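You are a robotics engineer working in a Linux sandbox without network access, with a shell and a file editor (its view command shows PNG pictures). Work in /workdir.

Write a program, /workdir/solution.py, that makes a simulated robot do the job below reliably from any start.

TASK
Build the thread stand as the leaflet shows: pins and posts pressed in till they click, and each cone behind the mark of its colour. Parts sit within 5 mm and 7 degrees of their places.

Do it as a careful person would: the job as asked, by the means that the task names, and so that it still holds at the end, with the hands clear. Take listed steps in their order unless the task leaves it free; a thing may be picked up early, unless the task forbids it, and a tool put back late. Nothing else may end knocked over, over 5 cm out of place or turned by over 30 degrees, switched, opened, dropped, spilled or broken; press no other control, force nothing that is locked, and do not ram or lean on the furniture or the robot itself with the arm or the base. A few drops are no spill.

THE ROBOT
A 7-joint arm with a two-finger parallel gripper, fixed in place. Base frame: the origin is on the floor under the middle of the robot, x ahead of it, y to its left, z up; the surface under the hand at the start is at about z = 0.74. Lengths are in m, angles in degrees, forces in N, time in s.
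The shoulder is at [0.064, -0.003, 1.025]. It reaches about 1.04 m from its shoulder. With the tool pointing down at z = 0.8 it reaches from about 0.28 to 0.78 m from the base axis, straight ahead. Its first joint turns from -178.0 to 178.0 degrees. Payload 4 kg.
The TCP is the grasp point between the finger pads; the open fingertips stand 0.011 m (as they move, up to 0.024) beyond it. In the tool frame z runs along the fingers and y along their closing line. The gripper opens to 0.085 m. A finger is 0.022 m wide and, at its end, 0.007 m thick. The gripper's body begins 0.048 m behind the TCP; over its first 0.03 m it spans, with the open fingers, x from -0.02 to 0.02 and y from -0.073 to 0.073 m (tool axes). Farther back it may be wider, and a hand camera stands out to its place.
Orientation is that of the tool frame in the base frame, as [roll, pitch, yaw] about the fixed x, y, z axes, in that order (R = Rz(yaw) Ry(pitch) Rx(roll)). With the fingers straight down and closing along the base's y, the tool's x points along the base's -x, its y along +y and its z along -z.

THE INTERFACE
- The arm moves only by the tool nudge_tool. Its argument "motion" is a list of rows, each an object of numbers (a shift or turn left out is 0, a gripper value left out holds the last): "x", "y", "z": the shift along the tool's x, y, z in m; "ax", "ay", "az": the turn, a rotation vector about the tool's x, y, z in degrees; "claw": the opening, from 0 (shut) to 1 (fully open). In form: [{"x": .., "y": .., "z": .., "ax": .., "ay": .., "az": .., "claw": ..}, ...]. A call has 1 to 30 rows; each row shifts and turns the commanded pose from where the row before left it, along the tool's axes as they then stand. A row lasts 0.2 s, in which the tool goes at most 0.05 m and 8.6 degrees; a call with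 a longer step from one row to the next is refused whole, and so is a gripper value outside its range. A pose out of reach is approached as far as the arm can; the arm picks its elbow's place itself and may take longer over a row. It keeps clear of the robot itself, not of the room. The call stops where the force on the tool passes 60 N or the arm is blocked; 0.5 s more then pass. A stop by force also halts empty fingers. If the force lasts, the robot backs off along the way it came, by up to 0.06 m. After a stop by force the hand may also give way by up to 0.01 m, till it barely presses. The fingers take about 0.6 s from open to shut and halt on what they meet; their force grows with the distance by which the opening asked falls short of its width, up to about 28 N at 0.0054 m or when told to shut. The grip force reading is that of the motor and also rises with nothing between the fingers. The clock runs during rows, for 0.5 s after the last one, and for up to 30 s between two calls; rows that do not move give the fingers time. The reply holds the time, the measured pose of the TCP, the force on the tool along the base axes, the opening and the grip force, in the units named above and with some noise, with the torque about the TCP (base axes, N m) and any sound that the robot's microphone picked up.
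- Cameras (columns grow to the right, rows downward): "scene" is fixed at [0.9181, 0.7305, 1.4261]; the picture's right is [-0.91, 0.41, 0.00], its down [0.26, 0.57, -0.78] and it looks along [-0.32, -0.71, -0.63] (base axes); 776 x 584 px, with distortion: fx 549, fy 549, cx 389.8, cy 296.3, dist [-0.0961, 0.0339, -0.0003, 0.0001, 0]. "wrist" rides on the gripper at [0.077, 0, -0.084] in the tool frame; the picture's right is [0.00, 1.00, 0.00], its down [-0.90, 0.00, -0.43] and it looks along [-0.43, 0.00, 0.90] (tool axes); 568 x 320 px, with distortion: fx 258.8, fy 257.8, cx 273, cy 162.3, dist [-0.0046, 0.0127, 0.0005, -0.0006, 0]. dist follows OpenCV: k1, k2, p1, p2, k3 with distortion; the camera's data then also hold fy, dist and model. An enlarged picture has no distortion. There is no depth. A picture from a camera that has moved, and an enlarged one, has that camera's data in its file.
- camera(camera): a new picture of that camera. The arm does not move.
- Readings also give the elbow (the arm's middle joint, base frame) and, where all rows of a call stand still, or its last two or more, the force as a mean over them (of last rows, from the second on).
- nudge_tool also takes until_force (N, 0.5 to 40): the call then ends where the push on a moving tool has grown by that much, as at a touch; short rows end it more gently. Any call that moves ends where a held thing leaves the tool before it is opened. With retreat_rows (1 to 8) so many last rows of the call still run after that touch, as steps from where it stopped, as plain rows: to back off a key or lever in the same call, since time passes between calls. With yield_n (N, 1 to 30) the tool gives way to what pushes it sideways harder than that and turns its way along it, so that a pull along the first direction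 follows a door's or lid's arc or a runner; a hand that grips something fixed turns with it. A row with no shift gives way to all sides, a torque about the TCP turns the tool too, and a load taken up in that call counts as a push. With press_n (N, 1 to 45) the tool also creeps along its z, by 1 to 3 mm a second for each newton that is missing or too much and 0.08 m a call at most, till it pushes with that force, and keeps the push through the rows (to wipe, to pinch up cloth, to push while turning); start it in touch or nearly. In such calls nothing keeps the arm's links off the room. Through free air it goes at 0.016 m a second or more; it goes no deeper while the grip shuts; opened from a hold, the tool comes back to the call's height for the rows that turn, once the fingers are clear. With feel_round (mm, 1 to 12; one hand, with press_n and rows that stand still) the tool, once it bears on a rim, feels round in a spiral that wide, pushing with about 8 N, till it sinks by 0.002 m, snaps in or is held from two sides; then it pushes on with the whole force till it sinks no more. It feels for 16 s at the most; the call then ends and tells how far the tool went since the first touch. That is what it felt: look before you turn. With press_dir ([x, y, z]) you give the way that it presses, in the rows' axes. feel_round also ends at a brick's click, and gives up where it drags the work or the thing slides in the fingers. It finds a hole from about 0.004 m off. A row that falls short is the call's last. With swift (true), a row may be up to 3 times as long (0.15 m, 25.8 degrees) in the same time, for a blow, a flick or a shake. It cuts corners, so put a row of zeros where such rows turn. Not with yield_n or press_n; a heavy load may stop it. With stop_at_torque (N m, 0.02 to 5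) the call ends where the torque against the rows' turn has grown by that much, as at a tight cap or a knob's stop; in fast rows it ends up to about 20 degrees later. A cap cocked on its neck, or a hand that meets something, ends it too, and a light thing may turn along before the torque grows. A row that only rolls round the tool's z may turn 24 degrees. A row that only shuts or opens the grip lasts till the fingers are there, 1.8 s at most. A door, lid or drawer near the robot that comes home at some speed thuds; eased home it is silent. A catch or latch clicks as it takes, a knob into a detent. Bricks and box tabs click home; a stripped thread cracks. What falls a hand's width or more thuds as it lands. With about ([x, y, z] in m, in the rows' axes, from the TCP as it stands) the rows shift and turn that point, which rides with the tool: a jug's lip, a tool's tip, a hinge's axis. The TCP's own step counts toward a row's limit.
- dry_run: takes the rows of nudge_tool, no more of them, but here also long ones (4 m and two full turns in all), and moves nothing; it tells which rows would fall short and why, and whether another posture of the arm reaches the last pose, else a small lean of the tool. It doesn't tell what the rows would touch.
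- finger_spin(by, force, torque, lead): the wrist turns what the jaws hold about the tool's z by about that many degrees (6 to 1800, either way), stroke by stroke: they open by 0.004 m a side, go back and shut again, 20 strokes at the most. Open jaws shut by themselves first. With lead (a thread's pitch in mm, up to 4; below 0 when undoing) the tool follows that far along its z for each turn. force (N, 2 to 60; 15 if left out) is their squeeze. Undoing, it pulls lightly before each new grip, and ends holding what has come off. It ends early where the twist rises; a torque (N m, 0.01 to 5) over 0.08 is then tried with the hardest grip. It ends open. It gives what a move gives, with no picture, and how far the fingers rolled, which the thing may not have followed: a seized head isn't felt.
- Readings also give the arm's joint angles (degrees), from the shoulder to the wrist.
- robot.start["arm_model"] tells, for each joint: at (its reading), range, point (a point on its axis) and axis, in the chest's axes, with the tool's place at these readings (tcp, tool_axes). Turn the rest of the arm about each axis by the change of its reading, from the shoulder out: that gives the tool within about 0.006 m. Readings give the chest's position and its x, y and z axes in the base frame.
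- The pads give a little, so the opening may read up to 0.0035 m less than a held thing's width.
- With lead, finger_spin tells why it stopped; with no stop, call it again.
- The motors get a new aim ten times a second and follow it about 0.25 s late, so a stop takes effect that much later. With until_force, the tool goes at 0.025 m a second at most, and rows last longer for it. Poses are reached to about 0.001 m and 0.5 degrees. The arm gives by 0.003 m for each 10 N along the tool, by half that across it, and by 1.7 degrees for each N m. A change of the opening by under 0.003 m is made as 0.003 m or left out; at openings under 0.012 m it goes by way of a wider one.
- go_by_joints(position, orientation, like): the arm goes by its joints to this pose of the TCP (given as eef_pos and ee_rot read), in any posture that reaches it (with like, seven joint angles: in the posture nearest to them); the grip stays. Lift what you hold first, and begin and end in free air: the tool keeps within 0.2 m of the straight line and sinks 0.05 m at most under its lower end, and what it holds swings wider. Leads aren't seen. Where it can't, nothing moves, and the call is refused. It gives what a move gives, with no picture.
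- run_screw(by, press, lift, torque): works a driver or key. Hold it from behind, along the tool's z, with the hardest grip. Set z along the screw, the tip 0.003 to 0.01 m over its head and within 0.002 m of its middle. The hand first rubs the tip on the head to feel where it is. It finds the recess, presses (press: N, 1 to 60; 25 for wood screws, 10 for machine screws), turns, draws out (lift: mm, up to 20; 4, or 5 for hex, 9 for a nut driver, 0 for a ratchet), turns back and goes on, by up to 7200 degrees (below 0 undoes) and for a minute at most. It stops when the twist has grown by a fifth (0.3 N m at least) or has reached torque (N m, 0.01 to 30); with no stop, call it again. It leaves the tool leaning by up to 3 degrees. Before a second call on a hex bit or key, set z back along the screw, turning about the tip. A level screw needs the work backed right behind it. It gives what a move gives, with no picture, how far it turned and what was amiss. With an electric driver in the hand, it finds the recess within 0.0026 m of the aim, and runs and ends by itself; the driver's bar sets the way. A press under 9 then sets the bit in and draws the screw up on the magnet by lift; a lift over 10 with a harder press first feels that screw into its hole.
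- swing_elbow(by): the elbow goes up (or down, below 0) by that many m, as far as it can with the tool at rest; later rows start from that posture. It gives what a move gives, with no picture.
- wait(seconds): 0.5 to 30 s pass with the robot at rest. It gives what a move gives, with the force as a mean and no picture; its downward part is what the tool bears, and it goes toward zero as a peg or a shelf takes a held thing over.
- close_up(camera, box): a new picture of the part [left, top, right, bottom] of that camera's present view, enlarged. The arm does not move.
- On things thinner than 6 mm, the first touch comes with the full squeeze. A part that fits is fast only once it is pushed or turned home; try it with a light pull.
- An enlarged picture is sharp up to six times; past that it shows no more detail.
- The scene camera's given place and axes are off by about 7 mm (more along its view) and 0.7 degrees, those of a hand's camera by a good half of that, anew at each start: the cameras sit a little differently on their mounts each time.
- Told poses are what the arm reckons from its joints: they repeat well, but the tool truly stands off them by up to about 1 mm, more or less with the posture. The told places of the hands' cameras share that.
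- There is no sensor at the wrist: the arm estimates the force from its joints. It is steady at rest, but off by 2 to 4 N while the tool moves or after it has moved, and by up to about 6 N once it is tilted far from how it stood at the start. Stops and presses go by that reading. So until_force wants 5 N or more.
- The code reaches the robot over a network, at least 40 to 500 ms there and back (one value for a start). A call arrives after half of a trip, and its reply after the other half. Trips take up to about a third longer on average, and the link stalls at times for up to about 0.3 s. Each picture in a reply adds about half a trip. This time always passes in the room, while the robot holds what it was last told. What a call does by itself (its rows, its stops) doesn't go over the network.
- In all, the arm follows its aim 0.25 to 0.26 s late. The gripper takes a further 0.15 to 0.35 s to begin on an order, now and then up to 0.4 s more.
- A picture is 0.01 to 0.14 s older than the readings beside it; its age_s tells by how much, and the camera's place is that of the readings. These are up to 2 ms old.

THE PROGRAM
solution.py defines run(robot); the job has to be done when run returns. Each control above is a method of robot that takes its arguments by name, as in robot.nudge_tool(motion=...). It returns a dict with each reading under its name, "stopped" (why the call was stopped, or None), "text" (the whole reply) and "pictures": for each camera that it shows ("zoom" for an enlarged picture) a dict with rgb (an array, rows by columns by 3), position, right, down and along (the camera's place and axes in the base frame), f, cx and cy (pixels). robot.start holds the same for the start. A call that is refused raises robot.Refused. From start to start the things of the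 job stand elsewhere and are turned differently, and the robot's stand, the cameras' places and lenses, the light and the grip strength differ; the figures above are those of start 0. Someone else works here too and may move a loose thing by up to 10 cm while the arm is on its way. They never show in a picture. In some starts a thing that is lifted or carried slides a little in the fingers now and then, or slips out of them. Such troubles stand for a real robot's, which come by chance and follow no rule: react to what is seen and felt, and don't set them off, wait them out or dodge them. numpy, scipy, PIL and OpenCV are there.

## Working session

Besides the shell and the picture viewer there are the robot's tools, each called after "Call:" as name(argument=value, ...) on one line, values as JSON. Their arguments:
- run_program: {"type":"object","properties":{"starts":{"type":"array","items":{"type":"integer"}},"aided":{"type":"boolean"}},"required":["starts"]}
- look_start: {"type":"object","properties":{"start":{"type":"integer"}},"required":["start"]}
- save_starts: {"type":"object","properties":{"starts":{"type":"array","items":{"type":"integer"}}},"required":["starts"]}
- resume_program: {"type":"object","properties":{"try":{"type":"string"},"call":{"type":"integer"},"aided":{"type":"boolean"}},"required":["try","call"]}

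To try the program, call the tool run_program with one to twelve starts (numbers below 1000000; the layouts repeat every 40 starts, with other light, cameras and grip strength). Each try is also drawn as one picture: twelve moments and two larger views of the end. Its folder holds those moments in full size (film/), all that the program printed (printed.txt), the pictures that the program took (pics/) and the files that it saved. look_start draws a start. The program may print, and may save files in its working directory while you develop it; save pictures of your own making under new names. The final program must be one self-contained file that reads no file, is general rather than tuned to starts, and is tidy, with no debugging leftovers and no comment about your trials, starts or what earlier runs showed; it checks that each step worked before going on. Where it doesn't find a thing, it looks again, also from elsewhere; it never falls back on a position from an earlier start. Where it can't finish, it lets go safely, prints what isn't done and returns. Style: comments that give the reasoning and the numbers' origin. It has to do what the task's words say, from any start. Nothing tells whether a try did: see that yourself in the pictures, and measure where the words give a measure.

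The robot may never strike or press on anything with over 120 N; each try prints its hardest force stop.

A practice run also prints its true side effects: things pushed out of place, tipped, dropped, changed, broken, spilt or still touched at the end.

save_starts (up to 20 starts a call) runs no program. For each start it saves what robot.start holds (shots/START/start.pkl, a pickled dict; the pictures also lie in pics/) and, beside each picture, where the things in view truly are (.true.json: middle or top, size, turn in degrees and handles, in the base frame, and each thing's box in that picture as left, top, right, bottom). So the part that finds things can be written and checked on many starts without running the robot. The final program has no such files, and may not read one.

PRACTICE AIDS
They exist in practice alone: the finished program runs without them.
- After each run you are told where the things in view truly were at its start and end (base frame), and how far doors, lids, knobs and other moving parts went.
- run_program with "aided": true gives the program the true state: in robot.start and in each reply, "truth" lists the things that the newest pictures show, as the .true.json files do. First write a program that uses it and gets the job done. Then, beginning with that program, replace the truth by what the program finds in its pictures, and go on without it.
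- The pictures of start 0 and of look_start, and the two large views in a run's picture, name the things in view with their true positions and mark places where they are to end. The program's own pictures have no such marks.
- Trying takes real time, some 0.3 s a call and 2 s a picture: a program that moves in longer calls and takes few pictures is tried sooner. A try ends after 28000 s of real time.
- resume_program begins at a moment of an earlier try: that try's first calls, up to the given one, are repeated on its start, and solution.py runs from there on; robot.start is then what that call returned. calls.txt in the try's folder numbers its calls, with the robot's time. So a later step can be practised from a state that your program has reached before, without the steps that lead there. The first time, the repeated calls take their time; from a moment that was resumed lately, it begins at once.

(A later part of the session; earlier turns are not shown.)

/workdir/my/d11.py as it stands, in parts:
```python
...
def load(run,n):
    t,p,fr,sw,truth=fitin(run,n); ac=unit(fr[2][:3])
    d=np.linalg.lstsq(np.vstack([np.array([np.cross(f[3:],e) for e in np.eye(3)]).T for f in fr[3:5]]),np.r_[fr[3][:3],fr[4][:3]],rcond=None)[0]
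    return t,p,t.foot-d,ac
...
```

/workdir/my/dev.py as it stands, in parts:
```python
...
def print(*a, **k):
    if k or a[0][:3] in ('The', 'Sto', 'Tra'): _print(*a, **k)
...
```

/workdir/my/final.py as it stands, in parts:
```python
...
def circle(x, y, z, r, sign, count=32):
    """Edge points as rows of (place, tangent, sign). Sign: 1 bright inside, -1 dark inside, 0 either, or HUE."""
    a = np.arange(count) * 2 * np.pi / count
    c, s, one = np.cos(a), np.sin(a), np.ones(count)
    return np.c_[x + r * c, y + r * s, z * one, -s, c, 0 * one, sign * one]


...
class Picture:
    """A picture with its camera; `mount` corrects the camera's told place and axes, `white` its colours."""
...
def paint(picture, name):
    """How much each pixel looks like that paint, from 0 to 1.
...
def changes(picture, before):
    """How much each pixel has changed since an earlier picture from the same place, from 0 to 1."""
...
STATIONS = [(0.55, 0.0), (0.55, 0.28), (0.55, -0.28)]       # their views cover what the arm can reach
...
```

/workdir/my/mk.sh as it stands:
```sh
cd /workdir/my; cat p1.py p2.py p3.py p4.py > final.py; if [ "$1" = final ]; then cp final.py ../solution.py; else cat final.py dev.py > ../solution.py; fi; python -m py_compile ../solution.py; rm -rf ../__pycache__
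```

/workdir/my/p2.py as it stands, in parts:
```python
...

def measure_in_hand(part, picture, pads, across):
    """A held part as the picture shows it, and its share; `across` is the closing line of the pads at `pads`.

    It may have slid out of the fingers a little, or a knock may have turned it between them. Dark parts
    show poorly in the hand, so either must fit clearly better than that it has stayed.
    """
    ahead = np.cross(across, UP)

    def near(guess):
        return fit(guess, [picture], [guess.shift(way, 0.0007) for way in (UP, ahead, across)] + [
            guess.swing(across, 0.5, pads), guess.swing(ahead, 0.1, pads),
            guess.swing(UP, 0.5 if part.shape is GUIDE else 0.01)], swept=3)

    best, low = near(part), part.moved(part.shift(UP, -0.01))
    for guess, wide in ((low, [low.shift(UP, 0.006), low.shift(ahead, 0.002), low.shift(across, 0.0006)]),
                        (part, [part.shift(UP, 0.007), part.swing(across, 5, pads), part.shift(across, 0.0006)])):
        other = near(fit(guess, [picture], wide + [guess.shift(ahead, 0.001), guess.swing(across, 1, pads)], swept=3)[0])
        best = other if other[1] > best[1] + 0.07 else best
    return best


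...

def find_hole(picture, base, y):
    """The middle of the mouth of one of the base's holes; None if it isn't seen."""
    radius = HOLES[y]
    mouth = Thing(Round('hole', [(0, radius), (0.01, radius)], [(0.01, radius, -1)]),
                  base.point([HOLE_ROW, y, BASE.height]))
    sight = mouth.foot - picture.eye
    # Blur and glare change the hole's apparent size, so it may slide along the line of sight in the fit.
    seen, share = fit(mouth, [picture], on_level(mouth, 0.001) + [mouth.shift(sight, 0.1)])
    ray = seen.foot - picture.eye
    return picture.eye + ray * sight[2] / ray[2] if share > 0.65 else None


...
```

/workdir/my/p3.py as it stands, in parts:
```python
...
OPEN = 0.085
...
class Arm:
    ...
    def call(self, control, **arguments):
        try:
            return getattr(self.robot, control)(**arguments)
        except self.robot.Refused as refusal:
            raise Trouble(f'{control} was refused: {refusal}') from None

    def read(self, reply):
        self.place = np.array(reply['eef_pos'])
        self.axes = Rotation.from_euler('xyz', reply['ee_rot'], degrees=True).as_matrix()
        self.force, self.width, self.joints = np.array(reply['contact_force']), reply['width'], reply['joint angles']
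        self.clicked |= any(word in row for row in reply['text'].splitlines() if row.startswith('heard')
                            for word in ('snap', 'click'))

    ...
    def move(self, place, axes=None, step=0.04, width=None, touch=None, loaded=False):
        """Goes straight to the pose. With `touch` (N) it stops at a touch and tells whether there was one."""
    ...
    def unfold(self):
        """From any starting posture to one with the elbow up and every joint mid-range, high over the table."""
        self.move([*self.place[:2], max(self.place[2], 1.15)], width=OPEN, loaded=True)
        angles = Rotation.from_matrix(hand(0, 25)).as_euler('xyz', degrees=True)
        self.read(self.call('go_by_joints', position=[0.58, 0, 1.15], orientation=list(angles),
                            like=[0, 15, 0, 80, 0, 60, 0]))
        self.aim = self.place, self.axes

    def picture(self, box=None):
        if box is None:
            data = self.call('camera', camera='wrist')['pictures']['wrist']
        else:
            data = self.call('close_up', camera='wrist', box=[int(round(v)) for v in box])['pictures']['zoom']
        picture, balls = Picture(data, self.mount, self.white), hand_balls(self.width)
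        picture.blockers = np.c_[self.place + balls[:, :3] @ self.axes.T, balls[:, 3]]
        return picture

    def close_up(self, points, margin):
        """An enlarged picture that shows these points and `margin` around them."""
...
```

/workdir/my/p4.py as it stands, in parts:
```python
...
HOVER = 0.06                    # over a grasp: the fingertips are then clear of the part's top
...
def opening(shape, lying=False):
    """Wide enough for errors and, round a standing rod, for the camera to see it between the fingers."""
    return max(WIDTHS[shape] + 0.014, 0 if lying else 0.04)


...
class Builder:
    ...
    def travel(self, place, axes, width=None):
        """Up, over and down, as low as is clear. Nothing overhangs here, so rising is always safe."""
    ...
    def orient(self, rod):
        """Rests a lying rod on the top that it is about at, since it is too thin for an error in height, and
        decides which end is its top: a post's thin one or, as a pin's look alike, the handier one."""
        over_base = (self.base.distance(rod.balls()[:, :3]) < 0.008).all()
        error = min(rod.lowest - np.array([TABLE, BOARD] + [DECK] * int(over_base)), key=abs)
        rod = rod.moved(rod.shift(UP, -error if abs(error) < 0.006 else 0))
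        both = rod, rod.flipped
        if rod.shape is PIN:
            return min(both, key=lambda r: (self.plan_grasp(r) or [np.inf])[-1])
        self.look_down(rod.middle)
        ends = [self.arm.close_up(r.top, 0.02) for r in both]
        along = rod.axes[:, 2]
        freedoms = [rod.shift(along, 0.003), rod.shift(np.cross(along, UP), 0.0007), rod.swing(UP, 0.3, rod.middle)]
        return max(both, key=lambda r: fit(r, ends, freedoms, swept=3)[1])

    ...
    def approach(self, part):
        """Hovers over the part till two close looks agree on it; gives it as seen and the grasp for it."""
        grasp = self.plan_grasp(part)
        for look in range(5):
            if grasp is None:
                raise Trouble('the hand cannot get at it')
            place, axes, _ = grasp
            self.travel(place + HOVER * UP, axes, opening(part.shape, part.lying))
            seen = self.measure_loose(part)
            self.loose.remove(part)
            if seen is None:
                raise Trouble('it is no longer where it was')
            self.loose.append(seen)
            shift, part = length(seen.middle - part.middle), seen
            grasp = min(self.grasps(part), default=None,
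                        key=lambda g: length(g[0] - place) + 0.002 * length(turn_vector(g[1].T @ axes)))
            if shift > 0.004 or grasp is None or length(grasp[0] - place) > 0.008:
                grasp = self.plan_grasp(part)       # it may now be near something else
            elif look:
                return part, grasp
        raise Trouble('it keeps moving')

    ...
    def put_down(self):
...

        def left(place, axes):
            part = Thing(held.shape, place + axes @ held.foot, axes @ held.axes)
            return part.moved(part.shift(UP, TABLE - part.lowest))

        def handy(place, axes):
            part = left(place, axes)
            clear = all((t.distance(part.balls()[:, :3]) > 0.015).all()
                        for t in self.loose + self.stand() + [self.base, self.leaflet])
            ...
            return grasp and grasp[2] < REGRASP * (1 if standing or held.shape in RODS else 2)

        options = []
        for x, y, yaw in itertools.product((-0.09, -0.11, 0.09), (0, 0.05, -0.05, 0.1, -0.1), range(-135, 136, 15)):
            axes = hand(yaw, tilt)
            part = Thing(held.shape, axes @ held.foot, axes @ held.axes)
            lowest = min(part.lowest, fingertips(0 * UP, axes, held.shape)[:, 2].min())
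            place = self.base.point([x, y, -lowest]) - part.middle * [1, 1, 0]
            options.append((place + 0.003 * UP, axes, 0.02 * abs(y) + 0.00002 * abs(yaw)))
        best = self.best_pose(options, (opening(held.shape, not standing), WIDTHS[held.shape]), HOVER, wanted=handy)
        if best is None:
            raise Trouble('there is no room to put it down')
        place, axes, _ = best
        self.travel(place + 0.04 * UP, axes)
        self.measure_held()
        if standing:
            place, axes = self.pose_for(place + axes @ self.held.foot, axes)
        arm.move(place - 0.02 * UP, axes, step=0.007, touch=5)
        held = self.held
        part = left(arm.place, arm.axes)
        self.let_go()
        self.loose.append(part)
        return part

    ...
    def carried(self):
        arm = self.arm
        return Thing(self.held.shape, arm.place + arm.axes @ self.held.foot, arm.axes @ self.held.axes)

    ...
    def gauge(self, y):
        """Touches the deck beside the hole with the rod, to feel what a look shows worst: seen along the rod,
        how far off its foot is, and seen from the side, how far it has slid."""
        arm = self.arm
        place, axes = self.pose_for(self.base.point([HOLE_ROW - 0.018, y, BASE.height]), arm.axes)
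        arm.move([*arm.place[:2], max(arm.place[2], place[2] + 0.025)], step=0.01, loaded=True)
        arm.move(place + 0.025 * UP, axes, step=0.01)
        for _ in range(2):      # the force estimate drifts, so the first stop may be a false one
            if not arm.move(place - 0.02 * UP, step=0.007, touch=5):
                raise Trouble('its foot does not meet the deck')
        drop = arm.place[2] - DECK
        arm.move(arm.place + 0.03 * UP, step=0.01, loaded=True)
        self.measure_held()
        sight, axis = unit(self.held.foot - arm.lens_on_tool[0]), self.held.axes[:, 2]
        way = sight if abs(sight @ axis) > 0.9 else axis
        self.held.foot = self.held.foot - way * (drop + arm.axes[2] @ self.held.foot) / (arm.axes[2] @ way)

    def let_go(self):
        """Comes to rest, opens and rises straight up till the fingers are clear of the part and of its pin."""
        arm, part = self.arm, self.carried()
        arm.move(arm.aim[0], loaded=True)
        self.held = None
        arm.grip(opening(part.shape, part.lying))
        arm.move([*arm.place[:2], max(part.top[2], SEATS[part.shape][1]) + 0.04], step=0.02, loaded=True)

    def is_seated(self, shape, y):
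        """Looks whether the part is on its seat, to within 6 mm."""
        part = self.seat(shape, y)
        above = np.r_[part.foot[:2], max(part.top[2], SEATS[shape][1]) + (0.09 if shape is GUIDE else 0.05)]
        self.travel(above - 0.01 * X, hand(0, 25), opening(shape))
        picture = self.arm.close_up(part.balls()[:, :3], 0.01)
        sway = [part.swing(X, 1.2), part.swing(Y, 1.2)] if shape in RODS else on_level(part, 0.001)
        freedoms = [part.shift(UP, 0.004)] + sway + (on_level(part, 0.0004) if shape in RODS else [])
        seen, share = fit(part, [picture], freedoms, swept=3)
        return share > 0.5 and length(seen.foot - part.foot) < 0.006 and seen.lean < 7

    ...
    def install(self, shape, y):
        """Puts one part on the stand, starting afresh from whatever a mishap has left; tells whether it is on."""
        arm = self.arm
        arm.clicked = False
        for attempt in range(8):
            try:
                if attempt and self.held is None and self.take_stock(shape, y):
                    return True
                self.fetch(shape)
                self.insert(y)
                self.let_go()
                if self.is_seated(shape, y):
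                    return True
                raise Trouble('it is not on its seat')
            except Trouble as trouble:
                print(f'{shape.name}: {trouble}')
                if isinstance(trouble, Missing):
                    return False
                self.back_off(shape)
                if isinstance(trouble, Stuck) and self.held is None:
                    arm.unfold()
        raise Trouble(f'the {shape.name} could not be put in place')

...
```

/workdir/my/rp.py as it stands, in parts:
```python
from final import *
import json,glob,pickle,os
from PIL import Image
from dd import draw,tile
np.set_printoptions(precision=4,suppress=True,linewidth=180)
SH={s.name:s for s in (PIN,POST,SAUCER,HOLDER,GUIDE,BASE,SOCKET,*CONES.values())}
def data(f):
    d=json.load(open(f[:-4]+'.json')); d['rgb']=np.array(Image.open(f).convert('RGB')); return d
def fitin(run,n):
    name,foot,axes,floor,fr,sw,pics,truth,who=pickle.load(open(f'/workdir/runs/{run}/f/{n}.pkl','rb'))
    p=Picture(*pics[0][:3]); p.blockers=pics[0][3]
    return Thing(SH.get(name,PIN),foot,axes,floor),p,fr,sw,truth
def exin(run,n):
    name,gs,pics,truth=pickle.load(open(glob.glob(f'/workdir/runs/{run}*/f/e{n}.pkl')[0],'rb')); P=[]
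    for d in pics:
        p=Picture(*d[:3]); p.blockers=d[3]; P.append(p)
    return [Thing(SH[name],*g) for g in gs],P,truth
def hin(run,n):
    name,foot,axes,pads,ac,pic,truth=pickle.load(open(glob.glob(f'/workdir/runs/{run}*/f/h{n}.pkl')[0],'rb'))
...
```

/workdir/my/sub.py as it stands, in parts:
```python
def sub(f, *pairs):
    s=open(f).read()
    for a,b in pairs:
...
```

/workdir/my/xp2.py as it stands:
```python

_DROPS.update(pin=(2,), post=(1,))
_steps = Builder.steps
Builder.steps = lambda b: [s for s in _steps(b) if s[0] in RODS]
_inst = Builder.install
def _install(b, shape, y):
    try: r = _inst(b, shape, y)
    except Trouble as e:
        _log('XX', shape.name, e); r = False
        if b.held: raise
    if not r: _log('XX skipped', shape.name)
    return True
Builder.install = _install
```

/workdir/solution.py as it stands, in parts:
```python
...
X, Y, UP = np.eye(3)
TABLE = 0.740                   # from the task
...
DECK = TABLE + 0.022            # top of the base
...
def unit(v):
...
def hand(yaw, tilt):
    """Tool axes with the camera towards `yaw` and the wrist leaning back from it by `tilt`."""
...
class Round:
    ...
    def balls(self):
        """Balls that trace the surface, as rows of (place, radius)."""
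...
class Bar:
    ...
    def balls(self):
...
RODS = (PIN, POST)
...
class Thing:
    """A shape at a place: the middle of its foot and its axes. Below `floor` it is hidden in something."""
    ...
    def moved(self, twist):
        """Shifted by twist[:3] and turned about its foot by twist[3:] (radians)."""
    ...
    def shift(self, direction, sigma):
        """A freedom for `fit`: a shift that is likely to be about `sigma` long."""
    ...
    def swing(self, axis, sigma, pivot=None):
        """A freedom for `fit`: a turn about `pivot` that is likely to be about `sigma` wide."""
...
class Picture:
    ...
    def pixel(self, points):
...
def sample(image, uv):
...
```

```bash
cd /workdir/my; cat sub.py; mkdir -p bak4; cp p?.py bak4/; cat > ed13.py <<'E'
from sub import *
sub('p4.py', """        picture = self.arm.close_up(part.balls()[:, :3], 0.01)
        sway =""", """        picture = self.arm.close_up(part.balls()[:, :3], 0.01)
        if shape in RODS and is_black(picture, np.r_[part.foot[:2], DECK]):     # the hole is empty
            return False
        sway =""")
sub('p2.py', """def find_hole(picture, base, y):""", '''def is_black(picture, place):
    """Whether the place is a third as bright as most of the picture, or less."""
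    return sample(picture.log, picture.pixel(place)[None, None]).mean() < np.median(picture.log) - 1


def find_hole(picture, base, y):''')
sub('p4.py', """        over_base = (self.base""", """        if abs(rod.lean - 90) < 2.5:        # with an end on a board, a pin slopes by 3.7 degrees or more
            rod = rod.moved(rod.swing(unit(np.cross(UP, rod.axes[:, 2])), 90 - rod.lean, rod.middle))
        over_base = (self.base""")
sub('p2.py', """    best, low = near(part), part.moved(part.shift(UP, -0.01))
""", """    best, low = near(part), part.moved(part.shift(UP, -0.01))
    if part.shape in RODS and not end_on(part, picture.eye):     # its flanks then look the same after either
        return best
""")
sub('p2.py', """def measure_in_hand(""", '''def end_on(rod, eye):
    """Whether the rod is seen from within 25 degrees of its axis."""
    return abs(unit(rod.foot - eye) @ rod.axes[:, 2]) > 0.9


def measure_in_hand(''')
sub('p4.py', """        sight, axis = unit(self.held.foot - arm.lens_on_tool[0]), self.held.axes[:, 2]
        way = sight if abs(sight @ axis) > 0.9 else axis
""", """        eye = arm.lens_on_tool[0]
        way = unit(self.held.foot - eye) if end_on(self.held, eye) else self.held.axes[:, 2]
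""")
sub('p3.py', """        self.move([*self.place[:2], max(self.place[2], 1.15)], width=OPEN, loaded=True)
        angles = Rotation.from_matrix(hand(0, 25)).as_euler('xyz', degrees=True)
        self.read(self.call('go_by_joints', position=[0.58, 0, 1.15], orientation=list(angles),
""", """        z = 1.25 if self.holding else 1.15
        self.move([*self.place[:2], max(self.place[2], z)], width=None if self.holding else OPEN, loaded=True)
        angles = Rotation.from_matrix(hand(0, 25)).as_euler('xyz', degrees=True)
        self.read(self.call('go_by_joints', position=[0.58, 0, z], orientation=list(angles),
""")
sub('p3.py', """    def picture(self, box=None):""", '''    def raise_elbow(self):
        self.read(self.call('swing_elbow', by=0.2))

    def picture(self, box=None):''')
sub('p4.py', """                if isinstance(trouble, Stuck) and self.held is None:
""", """                if isinstance(trouble, Stuck):
""")
sub('p4.py', """            self.travel(place + HOVER * UP, axes, opening(part.shape, part.lying))
""", """            self.travel(place + HOVER * UP, axes, opening(part.shape, part.lying))
            if part.lying and not look:     # the leaning hand draws the upper arm down towards the leaflet
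                self.arm.raise_elbow()
""")
sub('p4.py', """            options.append((place + 0.003 * UP, axes, 0.02 * abs(y) + 0.00002 * abs(yaw)))
""", """            # What lies is taken again from the other side, so the hand then turns least if it lies crosswise.
            options.append((place + 0.003 * UP, axes, 0.02 * abs(y) + 0.00002 * abs(abs(yaw) - 90 * (not standing))))
""")
sub('p4.py', """        held = self.held
        part = left(arm.place, arm.axes)
        self.let_go()
        self.loose.append(part)
""", """        part = rested(self.carried())
        self.let_go()
        self.loose.append(part)
        arm.unfold()
""")
sub('p4.py', """        def left(place, axes):
            part = Thing(held.shape, place + axes @ held.foot, axes @ held.axes)
            return part.moved(part.shift(UP, TABLE - part.lowest))

        def handy(place, axes):
            part = left(place, axes)
""", """        def rested(part):
            return part.moved(part.shift(UP, TABLE - part.lowest))

        def handy(place, axes):
            part = rested(Thing(held.shape, place + axes @ held.foot, axes @ held.axes))
""")
E
python ed13.py; sh mk.sh; cat xp2.py >> ../solution.py; python smoke.py
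```

```text
def sub(f, *pairs):
    s=open(f).read()
    for a,b in pairs:
        assert s.count(a)==1,(f,s.count(a),a)
        s=s.replace(a,b)
    open(f,'w').write(s)
def span(f, a, b, new):
    s=open(f).read(); i=s.index(a); j=s.index(b,i) if b else len(s)
    open(f,'w').write(s[:i]+new+s[j:])
Stopped, because the base was not found. Not in place: everything.Traceback (most recent call last):
  File "/workdir/my/ed13.py", line 2, in <module>
    sub('p4.py', """        picture = self.arm.close_up(part.balls()[:, :3], 0.01)
    ~~~^^^^^^^^^^^^^^^^^^^^^^^^^^^^^^^^^^^^^^^^^^^^^^^^^^^^^^^^^^^^^^^^^^^^^^^^^^^
            sway =""", """        picture = self.arm.close_up(part.balls()[:, :3], 0.01)
            ^^^^^^^^^^^^^^^^^^^^^^^^^^^^^^^^^^^^^^^^^^^^^^^^^^^^^^^^^^^^^^^^^^^^^^^^^^^^
            if shape in RODS and is_black(picture, np.r_[part.foot[:2], DECK]):     # the hole is empty
            ^^^^^^^^^^^^^^^^^^^^^^^^^^^^^^^^^^^^^^^^^^^^^^^^^^^^^^^^^^^^^^^^^^^^^^^^^^^^^^^^^^^^^^^^^^^
                return False
                ^^^^^^^^^^^^
            sway =""")
            ^^^^^^^^^^
  File "/workdir/my/sub.py", line 3, in sub
    for a,b in pairs:
        ^^^
ValueError: too many values to unpack (expected 2)
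```

```bash
cd /workdir/my; sed -i 's/^from sub import \*/from sub import sub as _s, span\nsub = lambda f, a, b: _s(f, (a, b))/' ed13.py; python ed13.py; sh mk.sh; cat xp2.py >> ../solution.py; python smoke.py; diff bak4/p4.py p4.py | grep -c '^[<>]'
```

```text
Stopped, because the base was not found. Not in place: everything.
24
```

Call:
run_program(starts=[2,3,5,7], aided=true)

```text
start 2: the program ran to its end; ended at 766 s after 427 calls; force stops 0; side effects: none; picture: runs/033_start2/film.png
truly, at the start (base frame, m): thread stand base middle [0.75, -0.01, 0.751], turned 90.0 degrees; felted saucer middle [0.75, -0.225, 0.753], turned 90.0 degrees; cone holder middle [0.75, 0.247, 0.768], turned 90.0 degrees; red overlocker cone middle [0.66, 0.327, 0.803], turned 90.0 degrees; felted saucer middle [0.66, -0.225, 0.753], turned 90.0 degrees; cone holder middle [0.66, 0.247, 0.768], turned 90.0 degrees; yellow overlocker cone middle [0.57, 0.327, 0.803], turned 90.0 degrees; felted saucer middle [0.57, -0.225, 0.753], turned 90.0 degrees; cone holder middle [0.57, 0.247, 0.768], turned 90.0 degrees; blue overlocker cone middle [0.75, 0.327, 0.803], turned 90.0 degrees; thread guide middle [0.66, -0.365, 0.761], turned 180.0 degrees; spool pin middle [0.75, 0.187, 0.81], turned 90.0 degrees; spool pin middle [0.66, 0.187, 0.81], turned 90.0 degrees; spool pin middle [0.57, 0.187, 0.81], turned 90.0 degrees; tall post middle [0.69, -0.305, 0.864], turned 90.0 degrees; tall post middle [0.59, -0.305, 0.864], turned 90.0 degrees
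truly, at the end (base frame, m): thread stand base middle [0.685, -0.01, 0.751], turned 90.0 degrees; felted saucer middle [0.75, -0.225, 0.753], turned 90.0 degrees; cone holder middle [0.75, 0.248, 0.768], turned 90.0 degrees; red overlocker cone middle [0.66, 0.327, 0.803], turned 90.0 degrees; felted saucer middle [0.66, -0.225, 0.753], turned 90.0 degrees; cone holder middle [0.66, 0.247, 0.768], turned 90.0 degrees; yellow overlocker cone middle [0.57, 0.327, 0.803], turned 90.0 degrees; felted saucer middle [0.57, -0.225, 0.753], turned 90.0 degrees; cone holder middle [0.57, 0.247, 0.768], turned 90.0 degrees; blue overlocker cone middle [0.75, 0.328, 0.803], turned 90.0 degrees; thread guide middle [0.66, -0.365, 0.761], turned 180.0 degrees; spool pin middle [0.774, -0.092, 0.756], turned -40.0 degrees; spool pin middle [0.681, 0.068, 0.811], turned 75.0 degrees; spool pin middle [0.681, -0.01, 0.811], turned 75.0 degrees; tall post middle [0.681, -0.145, 0.865], turned 120.0 degrees; tall post middle [0.681, 0.125, 0.865], turned -125.0 degrees
The thread stand is built.

start 3: the program ran to its end; ended at 566 s after 362 calls; force stops 0; side effects: none; picture: runs/033_start3/film.png
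truly, at the start (base frame, m): thread stand base middle [0.75, -0.01, 0.751], turned 90.0 degrees; felted saucer middle [0.75, -0.225, 0.753], turned 90.0 degrees; cone holder middle [0.75, 0.247, 0.768], turned 90.0 degrees; red overlocker cone middle [0.66, 0.327, 0.803], turned 90.0 degrees; felted saucer middle [0.66, -0.225, 0.753], turned 90.0 degrees; cone holder middle [0.66, 0.247, 0.768], turned 90.0 degrees; yellow overlocker cone middle [0.57, 0.327, 0.803], turned 90.0 degrees; felted saucer middle [0.57, -0.225, 0.753], turned 90.0 degrees; cone holder middle [0.57, 0.247, 0.768], turned 90.0 degrees; blue overlocker cone middle [0.75, 0.327, 0.803], turned 90.0 degrees; thread guide middle [0.66, -0.365, 0.761], turned 180.0 degrees; spool pin middle [0.75, 0.187, 0.81], turned 90.0 degrees; spool pin middle [0.66, 0.187, 0.81], turned 90.0 degrees; spool pin middle [0.57, 0.187, 0.81], turned 90.0 degrees; tall post middle [0.69, -0.305, 0.864], turned 90.0 degrees; tall post middle [0.59, -0.305, 0.864], turned 90.0 degrees
truly, at the end (base frame, m): thread stand base middle [0.689, -0.01, 0.751], turned 90.0 degrees; felted saucer middle [0.75, -0.225, 0.753], turned 90.0 degrees; cone holder middle [0.75, 0.246, 0.768], turned 90.0 degrees; red overlocker cone middle [0.66, 0.326, 0.803], turned 90.0 degrees; felted saucer middle [0.66, -0.225, 0.753], turned 90.0 degrees; cone holder middle [0.638, 0.259, 0.768], turned 99.0 degrees; yellow overlocker cone middle [0.57, 0.327, 0.803], turned 90.0 degrees; felted saucer middle [0.57, -0.225, 0.753], turned 90.0 degrees; cone holder middle [0.57, 0.247, 0.768], turned 90.0 degrees; blue overlocker cone middle [0.75, 0.326, 0.803], turned 90.0 degrees; thread guide middle [0.66, -0.365, 0.761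], turned 180.0 degrees; spool pin middle [0.685, -0.01, 0.81], turned -19.0 degrees; spool pin middle [0.685, 0.068, 0.811], turned 75.0 degrees; spool pin middle [0.685, -0.088, 0.811], turned 75.0 degrees; tall post middle [0.684, -0.145, 0.865], turned 120.0 degrees; tall post middle [0.686, 0.125, 0.865], turned 146.0 degrees
The thread stand is built.

start 5: the program ran to its end; ended at 756 s after 420 calls; force stops 0; side effects: none; picture: runs/033_start5/film.png
truly, at the start (base frame, m): thread stand base middle [0.75, -0.01, 0.751], turned 90.0 degrees; felted saucer middle [0.75, -0.225, 0.753], turned 90.0 degrees; cone holder middle [0.75, 0.247, 0.768], turned 90.0 degrees; red overlocker cone middle [0.66, 0.327, 0.803], turned 90.0 degrees; felted saucer middle [0.66, -0.225, 0.753], turned 90.0 degrees; cone holder middle [0.66, 0.247, 0.768], turned 90.0 degrees; yellow overlocker cone middle [0.57, 0.327, 0.803], turned 90.0 degrees; felted saucer middle [0.57, -0.225, 0.753], turned 90.0 degrees; cone holder middle [0.57, 0.247, 0.768], turned 90.0 degrees; blue overlocker cone middle [0.75, 0.327, 0.803], turned 90.0 degrees; thread guide middle [0.66, -0.365, 0.761], turned 180.0 degrees; spool pin middle [0.75, 0.187, 0.81], turned 90.0 degrees; spool pin middle [0.66, 0.187, 0.81], turned 90.0 degrees; spool pin middle [0.57, 0.187, 0.81], turned 90.0 degrees; tall post middle [0.69, -0.305, 0.864], turned 90.0 degrees; tall post middle [0.59, -0.305, 0.864], turned 90.0 degrees
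truly, at the end (base frame, m): thread stand base middle [0.688, -0.01, 0.751], turned 90.0 degrees; felted saucer middle [0.75, -0.225, 0.753], turned 90.0 degrees; cone holder middle [0.75, 0.247, 0.768], turned 90.0 degrees; red overlocker cone middle [0.66, 0.327, 0.803], turned 90.0 degrees; felted saucer middle [0.66, -0.225, 0.753], turned 90.0 degrees; cone holder middle [0.66, 0.247, 0.768], turned 90.0 degrees; yellow overlocker cone middle [0.57, 0.327, 0.803], turned 90.0 degrees; felted saucer middle [0.57, -0.225, 0.753], turned 90.0 degrees; cone holder middle [0.57, 0.247, 0.768], turned 90.0 degrees; blue overlocker cone middle [0.75, 0.327, 0.803], turned 90.0 degrees; thread guide middle [0.66, -0.365, 0.761], turned 180.0 degrees; spool pin middle [0.684, 0.068, 0.811], turned 75.0 degrees; spool pin middle [0.684, -0.01, 0.811], turned -75.0 degrees; spool pin middle [0.684, -0.088, 0.811], turned 74.0 degrees; tall post middle [0.684, 0.125, 0.865], turned 120.0 degrees; tall post middle [0.462, -0.28, 0.75], turned 80.0 degrees
The thread stand is built.

start 7: the program ran to its end; ended at 1096 s after 669 calls; force stops 0; side effects: none; picture: runs/033_start7/film.png
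truly, at the start (base frame, m): thread stand base middle [0.75, -0.01, 0.751], turned 90.0 degrees; felted saucer middle [0.75, -0.225, 0.753], turned 90.0 degrees; cone holder middle [0.749, 0.254, 0.768], turned 92.0 degrees; red overlocker cone middle [0.656, 0.332, 0.803], turned 92.0 degrees; felted saucer middle [0.66, -0.225, 0.753], turned 90.0 degrees; cone holder middle [0.659, 0.252, 0.768], turned 92.0 degrees; yellow overlocker cone middle [0.566, 0.329, 0.803], turned 92.0 degrees; felted saucer middle [0.57, -0.225, 0.753], turned 90.0 degrees; cone holder middle [0.569, 0.249, 0.768], turned 92.0 degrees; blue overlocker cone middle [0.746, 0.334, 0.803], turned 92.0 degrees; thread guide middle [0.66, -0.365, 0.761], turned 180.0 degrees; spool pin middle [0.751, 0.194, 0.81], turned 92.0 degrees; spool pin middle [0.661, 0.192, 0.81], turned 92.0 degrees; spool pin middle [0.571, 0.189, 0.81], turned 92.0 degrees; tall post middle [0.69, -0.305, 0.864], turned 90.0 degrees; tall post middle [0.59, -0.305, 0.864], turned 90.0 degrees
truly, at the end (base frame, m): thread stand base middle [0.689, -0.011, 0.751], turned 90.0 degrees; felted saucer middle [0.75, -0.225, 0.753], turned 90.0 degrees; cone holder middle [0.749, 0.254, 0.768], turned 92.0 degrees; red overlocker cone middle [0.656, 0.331, 0.803], turned 92.0 degrees; felted saucer middle [0.66, -0.225, 0.753], turned 90.0 degrees; cone holder middle [0.659, 0.251, 0.768], turned 92.0 degrees; yellow overlocker cone middle [0.567, 0.328, 0.803], turned 92.0 degrees; felted saucer middle [0.57, -0.222, 0.753], turned 90.0 degrees; cone holder middle [0.569, 0.248, 0.768], turned 92.0 degrees; blue overlocker cone middle [0.746, 0.334, 0.803], turned 92.0 degrees; thread guide middle [0.66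, -0.365, 0.761], turned 180.0 degrees; spool pin middle [0.685, 0.068, 0.811], turned 77.0 degrees; spool pin middle [0.686, -0.01, 0.811], turned 79.0 degrees; spool pin middle [0.686, -0.088, 0.811], turned 76.0 degrees; tall post middle [0.685, 0.124, 0.865], turned 120.0 degrees; tall post middle [0.591, -0.164, 0.751], turned -163.0 degrees
Stopped, because the post could not be put in place. Not in place: post.
```

```bash
cd /workdir/my; for s in 2 5 7; do echo == $s; grep -a '!!\|examine .* True\|put_down\| take \|gauge\|snap\|INJECTED\|XX\|~moved\|look_for' /workdir/runs/033_start$s/log.txt | grep -av 'snap\|take True yaw 15 t0 15\|t0 20' | cut -c1-150 | sed 's/ cpu.*//' | head -48; done
```

```text
== 2
  138 c82    . INJECTED: the held thing left the tool  [0.6616, -0.0103, 0.9328] F [0.0, 1.9, -1.6] w 0.0
  138 c82 !! insert it slipped out of the fingers [ 0.6616 -0.0103  0.9328] [-22.2, 39.9, -37.1, 81.0, 30.5, 52.7, -21.1]
  139 c83    ~moved spool pin [ 0.774 -0.092  0.756] tilt 102 tcp [ 0.6616 -0.0103  0.9328]
  250 c136 look_for pin None
  408 c220 look_for pin None
  507 c270 look_for pin None
  507 c270 XX skipped pin
  528 c281    . INJECTED: the held thing left the tool  [0.6618, 0.1246, 1.0004] F [0.2, 3.1, 0.3] w 0.0
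  528 c281 !! insert it slipped out of the fingers [0.6618 0.1246 1.0004] [36.8, 33.2, 39.0, 79.2, -22.1, 54.5, 3.8]
  557 c300  e177 examine post True 0.75 0.64 3 [0.7674 0.166  0.7528] lean 90 err [-15.6  -3.   -0.2] tilt 90
  557 c300 look_for post [0.7674 0.166  0.752 ]
  570 c309 take True yaw 11 t0 -45 w 0.0095 [9.2, 53.9, -7.5, 89.5, -34.5, -10.2, 36.7]
  591 c321 gauge 0.135 ~slid [ 0.0646 -0.0004  0.0939]
  622 c345 gauge 0.135 ~slid [ 0.0601 -0.0005  0.0894]
  622 c345 !! insert it does not click [0.6597 0.1452 0.8974] [42.4, 63.2, 28.6, 48.6, 17.5, 85.1, 71.0]
  655 c357 put_down (array([ 0.5752, -0.0087,  0.7443]), 90, 0, [0.9, 10.2, 1.3, 81.5, -0.2, 63.3, 0.1])
  672 c367 take True yaw 91 t0 -45 w 0.0095 [-33.7, 59.3, -16.4, 79.0, -29.3, 66.1, 130.8]
  691 c379 gauge 0.135 ~slid [ 0.074  -0.0001  0.105 ]
== 5
  152 c86    . INJECTED: the held thing left the tool  [0.6612, 0.1249, 1.005] F [-1.7, 2.2, -0.3] w 0.0
  152 c86 !! insert it slipped out of the fingers [0.6612 0.1249 1.005 ] [-9.3, 38.6, -41.1, 70.0, 29.9, 65.5, -20.9]
  177 c102  e47 examine pin True 0.69 0.69 3 [0.665  0.0943 0.7661] lean 89 err [-1.   1.3  0.1] tilt 90
  177 c102 look_for pin [0.665  0.0943 0.7661]
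  203 c114 take True yaw -87 t0 -45 w 0.0075 [30.8, 69.6, 6.9, 45.3, 33.7, 87.4, -122.6]
  223 c126 gauge 0.0 ~slid [0.0391 0.     0.0682]
  328 c192    . INJECTED: the held thing left the tool  [0.5897, -0.3031, 1.0169] F [-0.9, 0.8, -0.5] w 0.0
  328 c192 !! insert it slipped out of the fingers [ 0.5897 -0.3031  1.0169] [-44.7, 31.0, -25.3, 76.9, 17.9, 55.2, -12.7]
  450 c259 look_for post None
  625 c352 look_for post None
  749 c419 look_for post None
  749 c419 XX skipped post
== 7
  124 c84    . INJECTED: the held thing left the tool  [0.6617, 0.1895, 0.9461] F [0.7, -0.9, 0.0] w 0.0
  124 c84 !! insert it slipped out of the fingers [0.6617 0.1895 0.9461] [-3.2, 44.1, -41.6, 72.6, 35.6, 59.8, -26.1]
  129 c92 look_for pin [0.6619 0.1851 0.8103]
  224 c164    . INJECTED: the held thing left the tool  [0.5993, -0.2462, 1.0156] F [-0.3, 0.8, 0.6] w 0.0
  224 c164 !! insert it slipped out of the fingers [ 0.5993 -0.2462  1.0156] [-46.7, 31.2, -36.7, 80.0, 25.0, 55.8, -19.3]
  364 c249 look_for post None
  546 c366 look_for post None
  599 c393  e238 examine post True 0.59 0.61 3 [ 0.6134 -0.2677  0.7467] lean 88 err [  22.4 -103.7   -4.3] tilt 94
  599 c393 look_for post [ 0.6134 -0.2676  0.744 ]
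  612 c399 !! take the fingers met something on the way down [ 0.6144 -0.2691  0.7713] [-18.5, 57.6, 16.0, 66.4, -15.7, 58.1, 138.6]
  670 c427  e252 examine post True 0.61 0.59 3 [ 0.6079 -0.2439  0.7479] lean 93 err [ 15.9 -79.9  -3.1] tilt 94
  670 c427 look_for post [ 0.6079 -0.2439  0.7503]
  677 c430 !! take it is no longer where it was [ 0.6154 -0.2765  0.8263] [-20.4, 52.1, 10.6, 66.5, -6.9, 59.9, -46.9]
  837 c523 look_for post None
  889 c549  e345 examine post True 0.62 0.56 3 [ 0.6061 -0.2364  0.7476] lean 93 err [ 14.1 -72.4  -3.4] tilt 94
  889 c549 look_for post [ 0.6061 -0.2364  0.7507]
  909 c559 take True yaw -77 t0 -45 w 0.0096 [9.0, 52.2, 2.9, 99.1, 69.3, 50.0, -141.3]
  942 c575 !! gauge its foot does not meet the deck [ 0.67   -0.1282  0.9284] [-3.2, 61.7, -31.6, 49.8, 66.7, 99.8, 56.6]
  968 c591 !! gauge its foot does not meet the deck [ 0.6703 -0.1286  0.928 ] [-3.3, 61.6, -31.4, 50.0, 66.4, 99.5, 56.8]
  993 c607 !! gauge its foot does not meet the deck [ 0.6706 -0.129   0.9283] [-4.3, 62.2, -34.5, 49.9, 68.8, 100.6, 56.2]
 1018 c623 !! gauge its foot does not meet the deck [ 0.6712 -0.1281  0.928 ] [-4.2, 62.2, -34.5, 49.8, 68.7, 100.6, 56.2]
 1043 c639 !! gauge its foot does not meet the deck [ 0.6704 -0.1283  0.9286] [-4.9, 62.7, -36.9, 49.9, 70.8, 101.8, 55.8]
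 1068 c655 !! gauge its foot does not meet the deck [ 0.6707 -0.1289  0.9279] [-5.4, 62.8, -38.1, 50.1, 71.4, 101.9, 55.8]
 1070 c656 !! install the post could not be put in place [ 0.6707 -0.1285  0.9688] [-4.6, 60.3, -37.5, 46.8, 70.7, 104.6, 60.0]
 1070 c656 XX post the post could not be put in place
```

```bash
cd /workdir/my; cat rp.py | sed -n 5,40p; for f in d9 d10 d11 d13; do echo "#### $f"; cat $f.py | cut -c1-200 | head -14; done; sed -n 1,3p /workdir/runs/033_start2/calls.txt | cut -c1-150; ls /workdir/runs/033_start2/pics | head -4
```

```text
np.set_printoptions(precision=4,suppress=True,linewidth=180)
SH={s.name:s for s in (PIN,POST,SAUCER,HOLDER,GUIDE,BASE,SOCKET,*CONES.values())}
def data(f):
    d=json.load(open(f[:-4]+'.json')); d['rgb']=np.array(Image.open(f).convert('RGB')); return d
def fitin(run,n):
    name,foot,axes,floor,fr,sw,pics,truth,who=pickle.load(open(f'/workdir/runs/{run}/f/{n}.pkl','rb'))
    p=Picture(*pics[0][:3]); p.blockers=pics[0][3]
    return Thing(SH.get(name,PIN),foot,axes,floor),p,fr,sw,truth
def exin(run,n):
    name,gs,pics,truth=pickle.load(open(glob.glob(f'/workdir/runs/{run}*/f/e{n}.pkl')[0],'rb')); P=[]
    for d in pics:
        p=Picture(*d[:3]); p.blockers=d[3]; P.append(p)
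    return [Thing(SH[name],*g) for g in gs],P,truth
def hin(run,n):
    name,foot,axes,pads,ac,pic,truth=pickle.load(open(glob.glob(f'/workdir/runs/{run}*/f/h{n}.pkl')[0],'rb'))
    p=Picture(*pic[:3]); p.blockers=pic[3]; return Thing(SH[name],foot,axes),p,pads,ac
#### d9
from rp import *
import final_old as O, sys, time
from multiprocessing import Pool
from collections import defaultdict
def one(a):
    run,n=a; name,foot,axes,floor,fr,sw,pics,truth,who=pickle.load(open(f'/workdir/runs/{run}/f/{n}.pkl','rb'))
    if name=='hole' or who=='calibrate': return None
    t,p,fr,sw,_=fitin(run,n); t0=time.process_time(); a,qa=O.fit(t,[p],fr,sw); t1=time.process_time(); b,qb=fit(t,[p],fr,sw)
    return run,n,who,name.split()[-1],qa,qb,length(a.top-b.top)*1e3,t1-t0,time.process_time()-t1
J=[(os.path.basename(d),int(os.path.basename(f)[:-4])) for r in sys.argv[1:] for d in sorted(glob.glob(f'/workdir/runs/{r}*')) for f in glob.glob(d+'/f/[0-9]*.pkl')]
R=[r for r in Pool().map(one,J) if r]; pickle.dump(R,open('R9.pkl','wb')); D=defaultdict(list)
for r in R: D[r[2:4]].append(r[4:])
for k,v in sorted(D.items()):
    v=np.array(v); print(*k,len(v),'old',np.percentile(v[:,0],[0,10,50]).round(2),'new',np.percentile(v[:,1],[0,10,50,100]).round(2),'moved>1mm',((v[:,2]>1)&(v[:,1]>.45)).sum(),'t %.2f %.2f'%tuple(v[:
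#### d10
from rp import *
import sys,re
from multiprocessing import Pool
from collections import defaultdict
def one(a):
    run,n=a; t,p,fr,sw,truth=fitin(run,n)
    if len(fr)!=6 or length(fr[0][:3])>.001: return
    ac=unit(fr[2][:3]); ah=unit(fr[1][:3])
    # pivot from the two swings
    A=np.vstack([np.cross(np.eye(3),-f[3:]).T for f in fr[3:5]]); d=np.linalg.lstsq(-A if 0 else np.vstack([np.array([np.cross(f[3:],e) for e in np.eye(3)]).T for f in fr[3:5]]),np.r_[fr[3][:3],fr[4][
    pads=t.foot-d; s,q=measure_in_hand(t,p,pads,ac)
    return run,n,t.shape.name.split()[-1],q,((s.point(t.local(pads))-pads)@np.c_[ah,ac,UP]*1e3).round(1),np.degrees(np.arccos(min(1,s.axes[:,2]@t.axes[:,2])))
J=[]
for r in sys.argv[1:]:
#### d11
from rp import *
import sys
def load(run,n):
    t,p,fr,sw,truth=fitin(run,n); ac=unit(fr[2][:3])
    d=np.linalg.lstsq(np.vstack([np.array([np.cross(f[3:],e) for e in np.eye(3)]).T for f in fr[3:5]]),np.r_[fr[3][:3],fr[4][:3]],rcond=None)[0]
    return t,p,t.foot-d,ac
if __name__=='__main__':
  ims=[]
  for a in sys.argv[1:]:
    r,n=a.split(':'); t,p,pads,ac=load(os.path.basename(glob.glob(f'/workdir/runs/0[12][92]_start{r}')[0]),n); s,q=measure_in_hand(t,p,pads,ac); ims.append(draw(p,[s]))
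  tile(ims,3,w=1500)
#### d13
import glob, re, pickle, sys
from multiprocessing import Pool
exec(open('final.py').read())
def one(a):
    d, n = a
    name, foot, axes, floor, fr, swept, pics, truth, who = pickle.load(open(f'{d}/f/{n}.pkl', 'rb'))
    data, m, w, bl = pics[0]; p = Picture(data, m, w); p.blockers = bl
    s = Thing(SOCKET, foot)
    return d[-12:], n, foot, [fit(s, [p], on_level(s, sg)) for sg in (0.003, 0.004, 0.005)]
jobs = []
for d in sorted(glob.glob('/workdir/runs/02[234]_*')):
    for l in open(d + '/log.txt', errors='ignore'):
        m = re.search(r' f(\d+) examine_socket', l)
        if m: jobs.append((d, int(m[1])))
1 0.1 s camera
2 1.9 s nudge_tool
3 9.7 s go_by_joints
000_scene.json
000_scene.png
000_wrist.json
000_wrist.png
```

```bash
cd /workdir/my; cat > d17.py <<'E'
# survey pictures of a run: list (index, eye)
from rp import *
import sys
def surveys(run):
    out=[]
    for f in sorted(glob.glob(f'/workdir/runs/{run}/pics/*zoom*.png')):
        j=json.load(open(f[:-4]+'.json'))
        if abs(j['along'][2]+1)<.003 and j['position'][2]>1.22 and abs(j['f']/258.8-1.5)<.06: out.append((f,np.array(j['position'])))
    return out
def pair(run,true,k=0):
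    """before/after pictures from the station nearest the true place"""
    S=surveys(run); st=min(STATIONS,key=lambda s:abs(s[1]-true[1]))
    S=[f for f,e in S if abs(e[1]-st[1])<.02 and e[0]<.62]
    return S
if __name__=='__main__':
    for run,true in (('033_start2',(.774,-.092)),('033_start5',(.462,-.28)),('033_start7',(.591,-.164))):
        print(run,[os.path.basename(f) for f in pair(run,true)])
E
python d17.py; grep -a calibrate /workdir/runs/033_start2/log.txt | tail -1 | cut -c1-250
```

```text
033_start2 ['006_zoom.png', '007_zoom.png', '051_zoom.png', '109_zoom.png', '197_zoom.png', '273_zoom.png', '329_zoom.png']
033_start5 ['022_zoom.png', '053_zoom.png', '231_zoom.png', '361_zoom.png', '400_zoom.png']
033_start7 ['022_zoom.png', '050_zoom.png', '197_zoom.png', '360_zoom.png', '412_zoom.png', '449_zoom.png', '482_zoom.png', '577_zoom.png']
   28 c15 calibrate (array([-0.0006,  0.0007,  0.0037,  0.0028,  0.0002,  0.0023]), {-0.078: 'red', 0.0: 'yellow', 0.078: 'blue'}, array([0.492, 0.   , 0.74 ])) cpu 3.6
```

```bash
cd /workdir/my; cat > d18.py <<'E'
from d17 import *
rows=[]
for run,b,a,true in (('033_start2','051','109',(.774,-.092,.756)),('033_start5','053','231',(.462,-.28,.75)),('033_start7','050','197',(.591,-.164,.751))):
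    B,A=[Picture(data(f'/workdir/runs/{run}/pics/{n}_zoom.png')) for n in (b,a)]
    new=changes(A,B); th=paint(A,'thin')
    im=A.rgb.astype(np.uint8)[:,:,::-1].copy(); u=A.pixel(np.array(true)); cv2.circle(im,tuple(int(v) for v in u),14,(255,0,255),1)
    g=lambda x:np.dstack([np.clip(x*255,0,255).astype(np.uint8)]*3)
    rows.append(np.hstack([im,g(new),g(new*th)]))
cv2.imwrite('a.png',np.vstack(rows))
E
python d18.py
```

```text
(no output)
```

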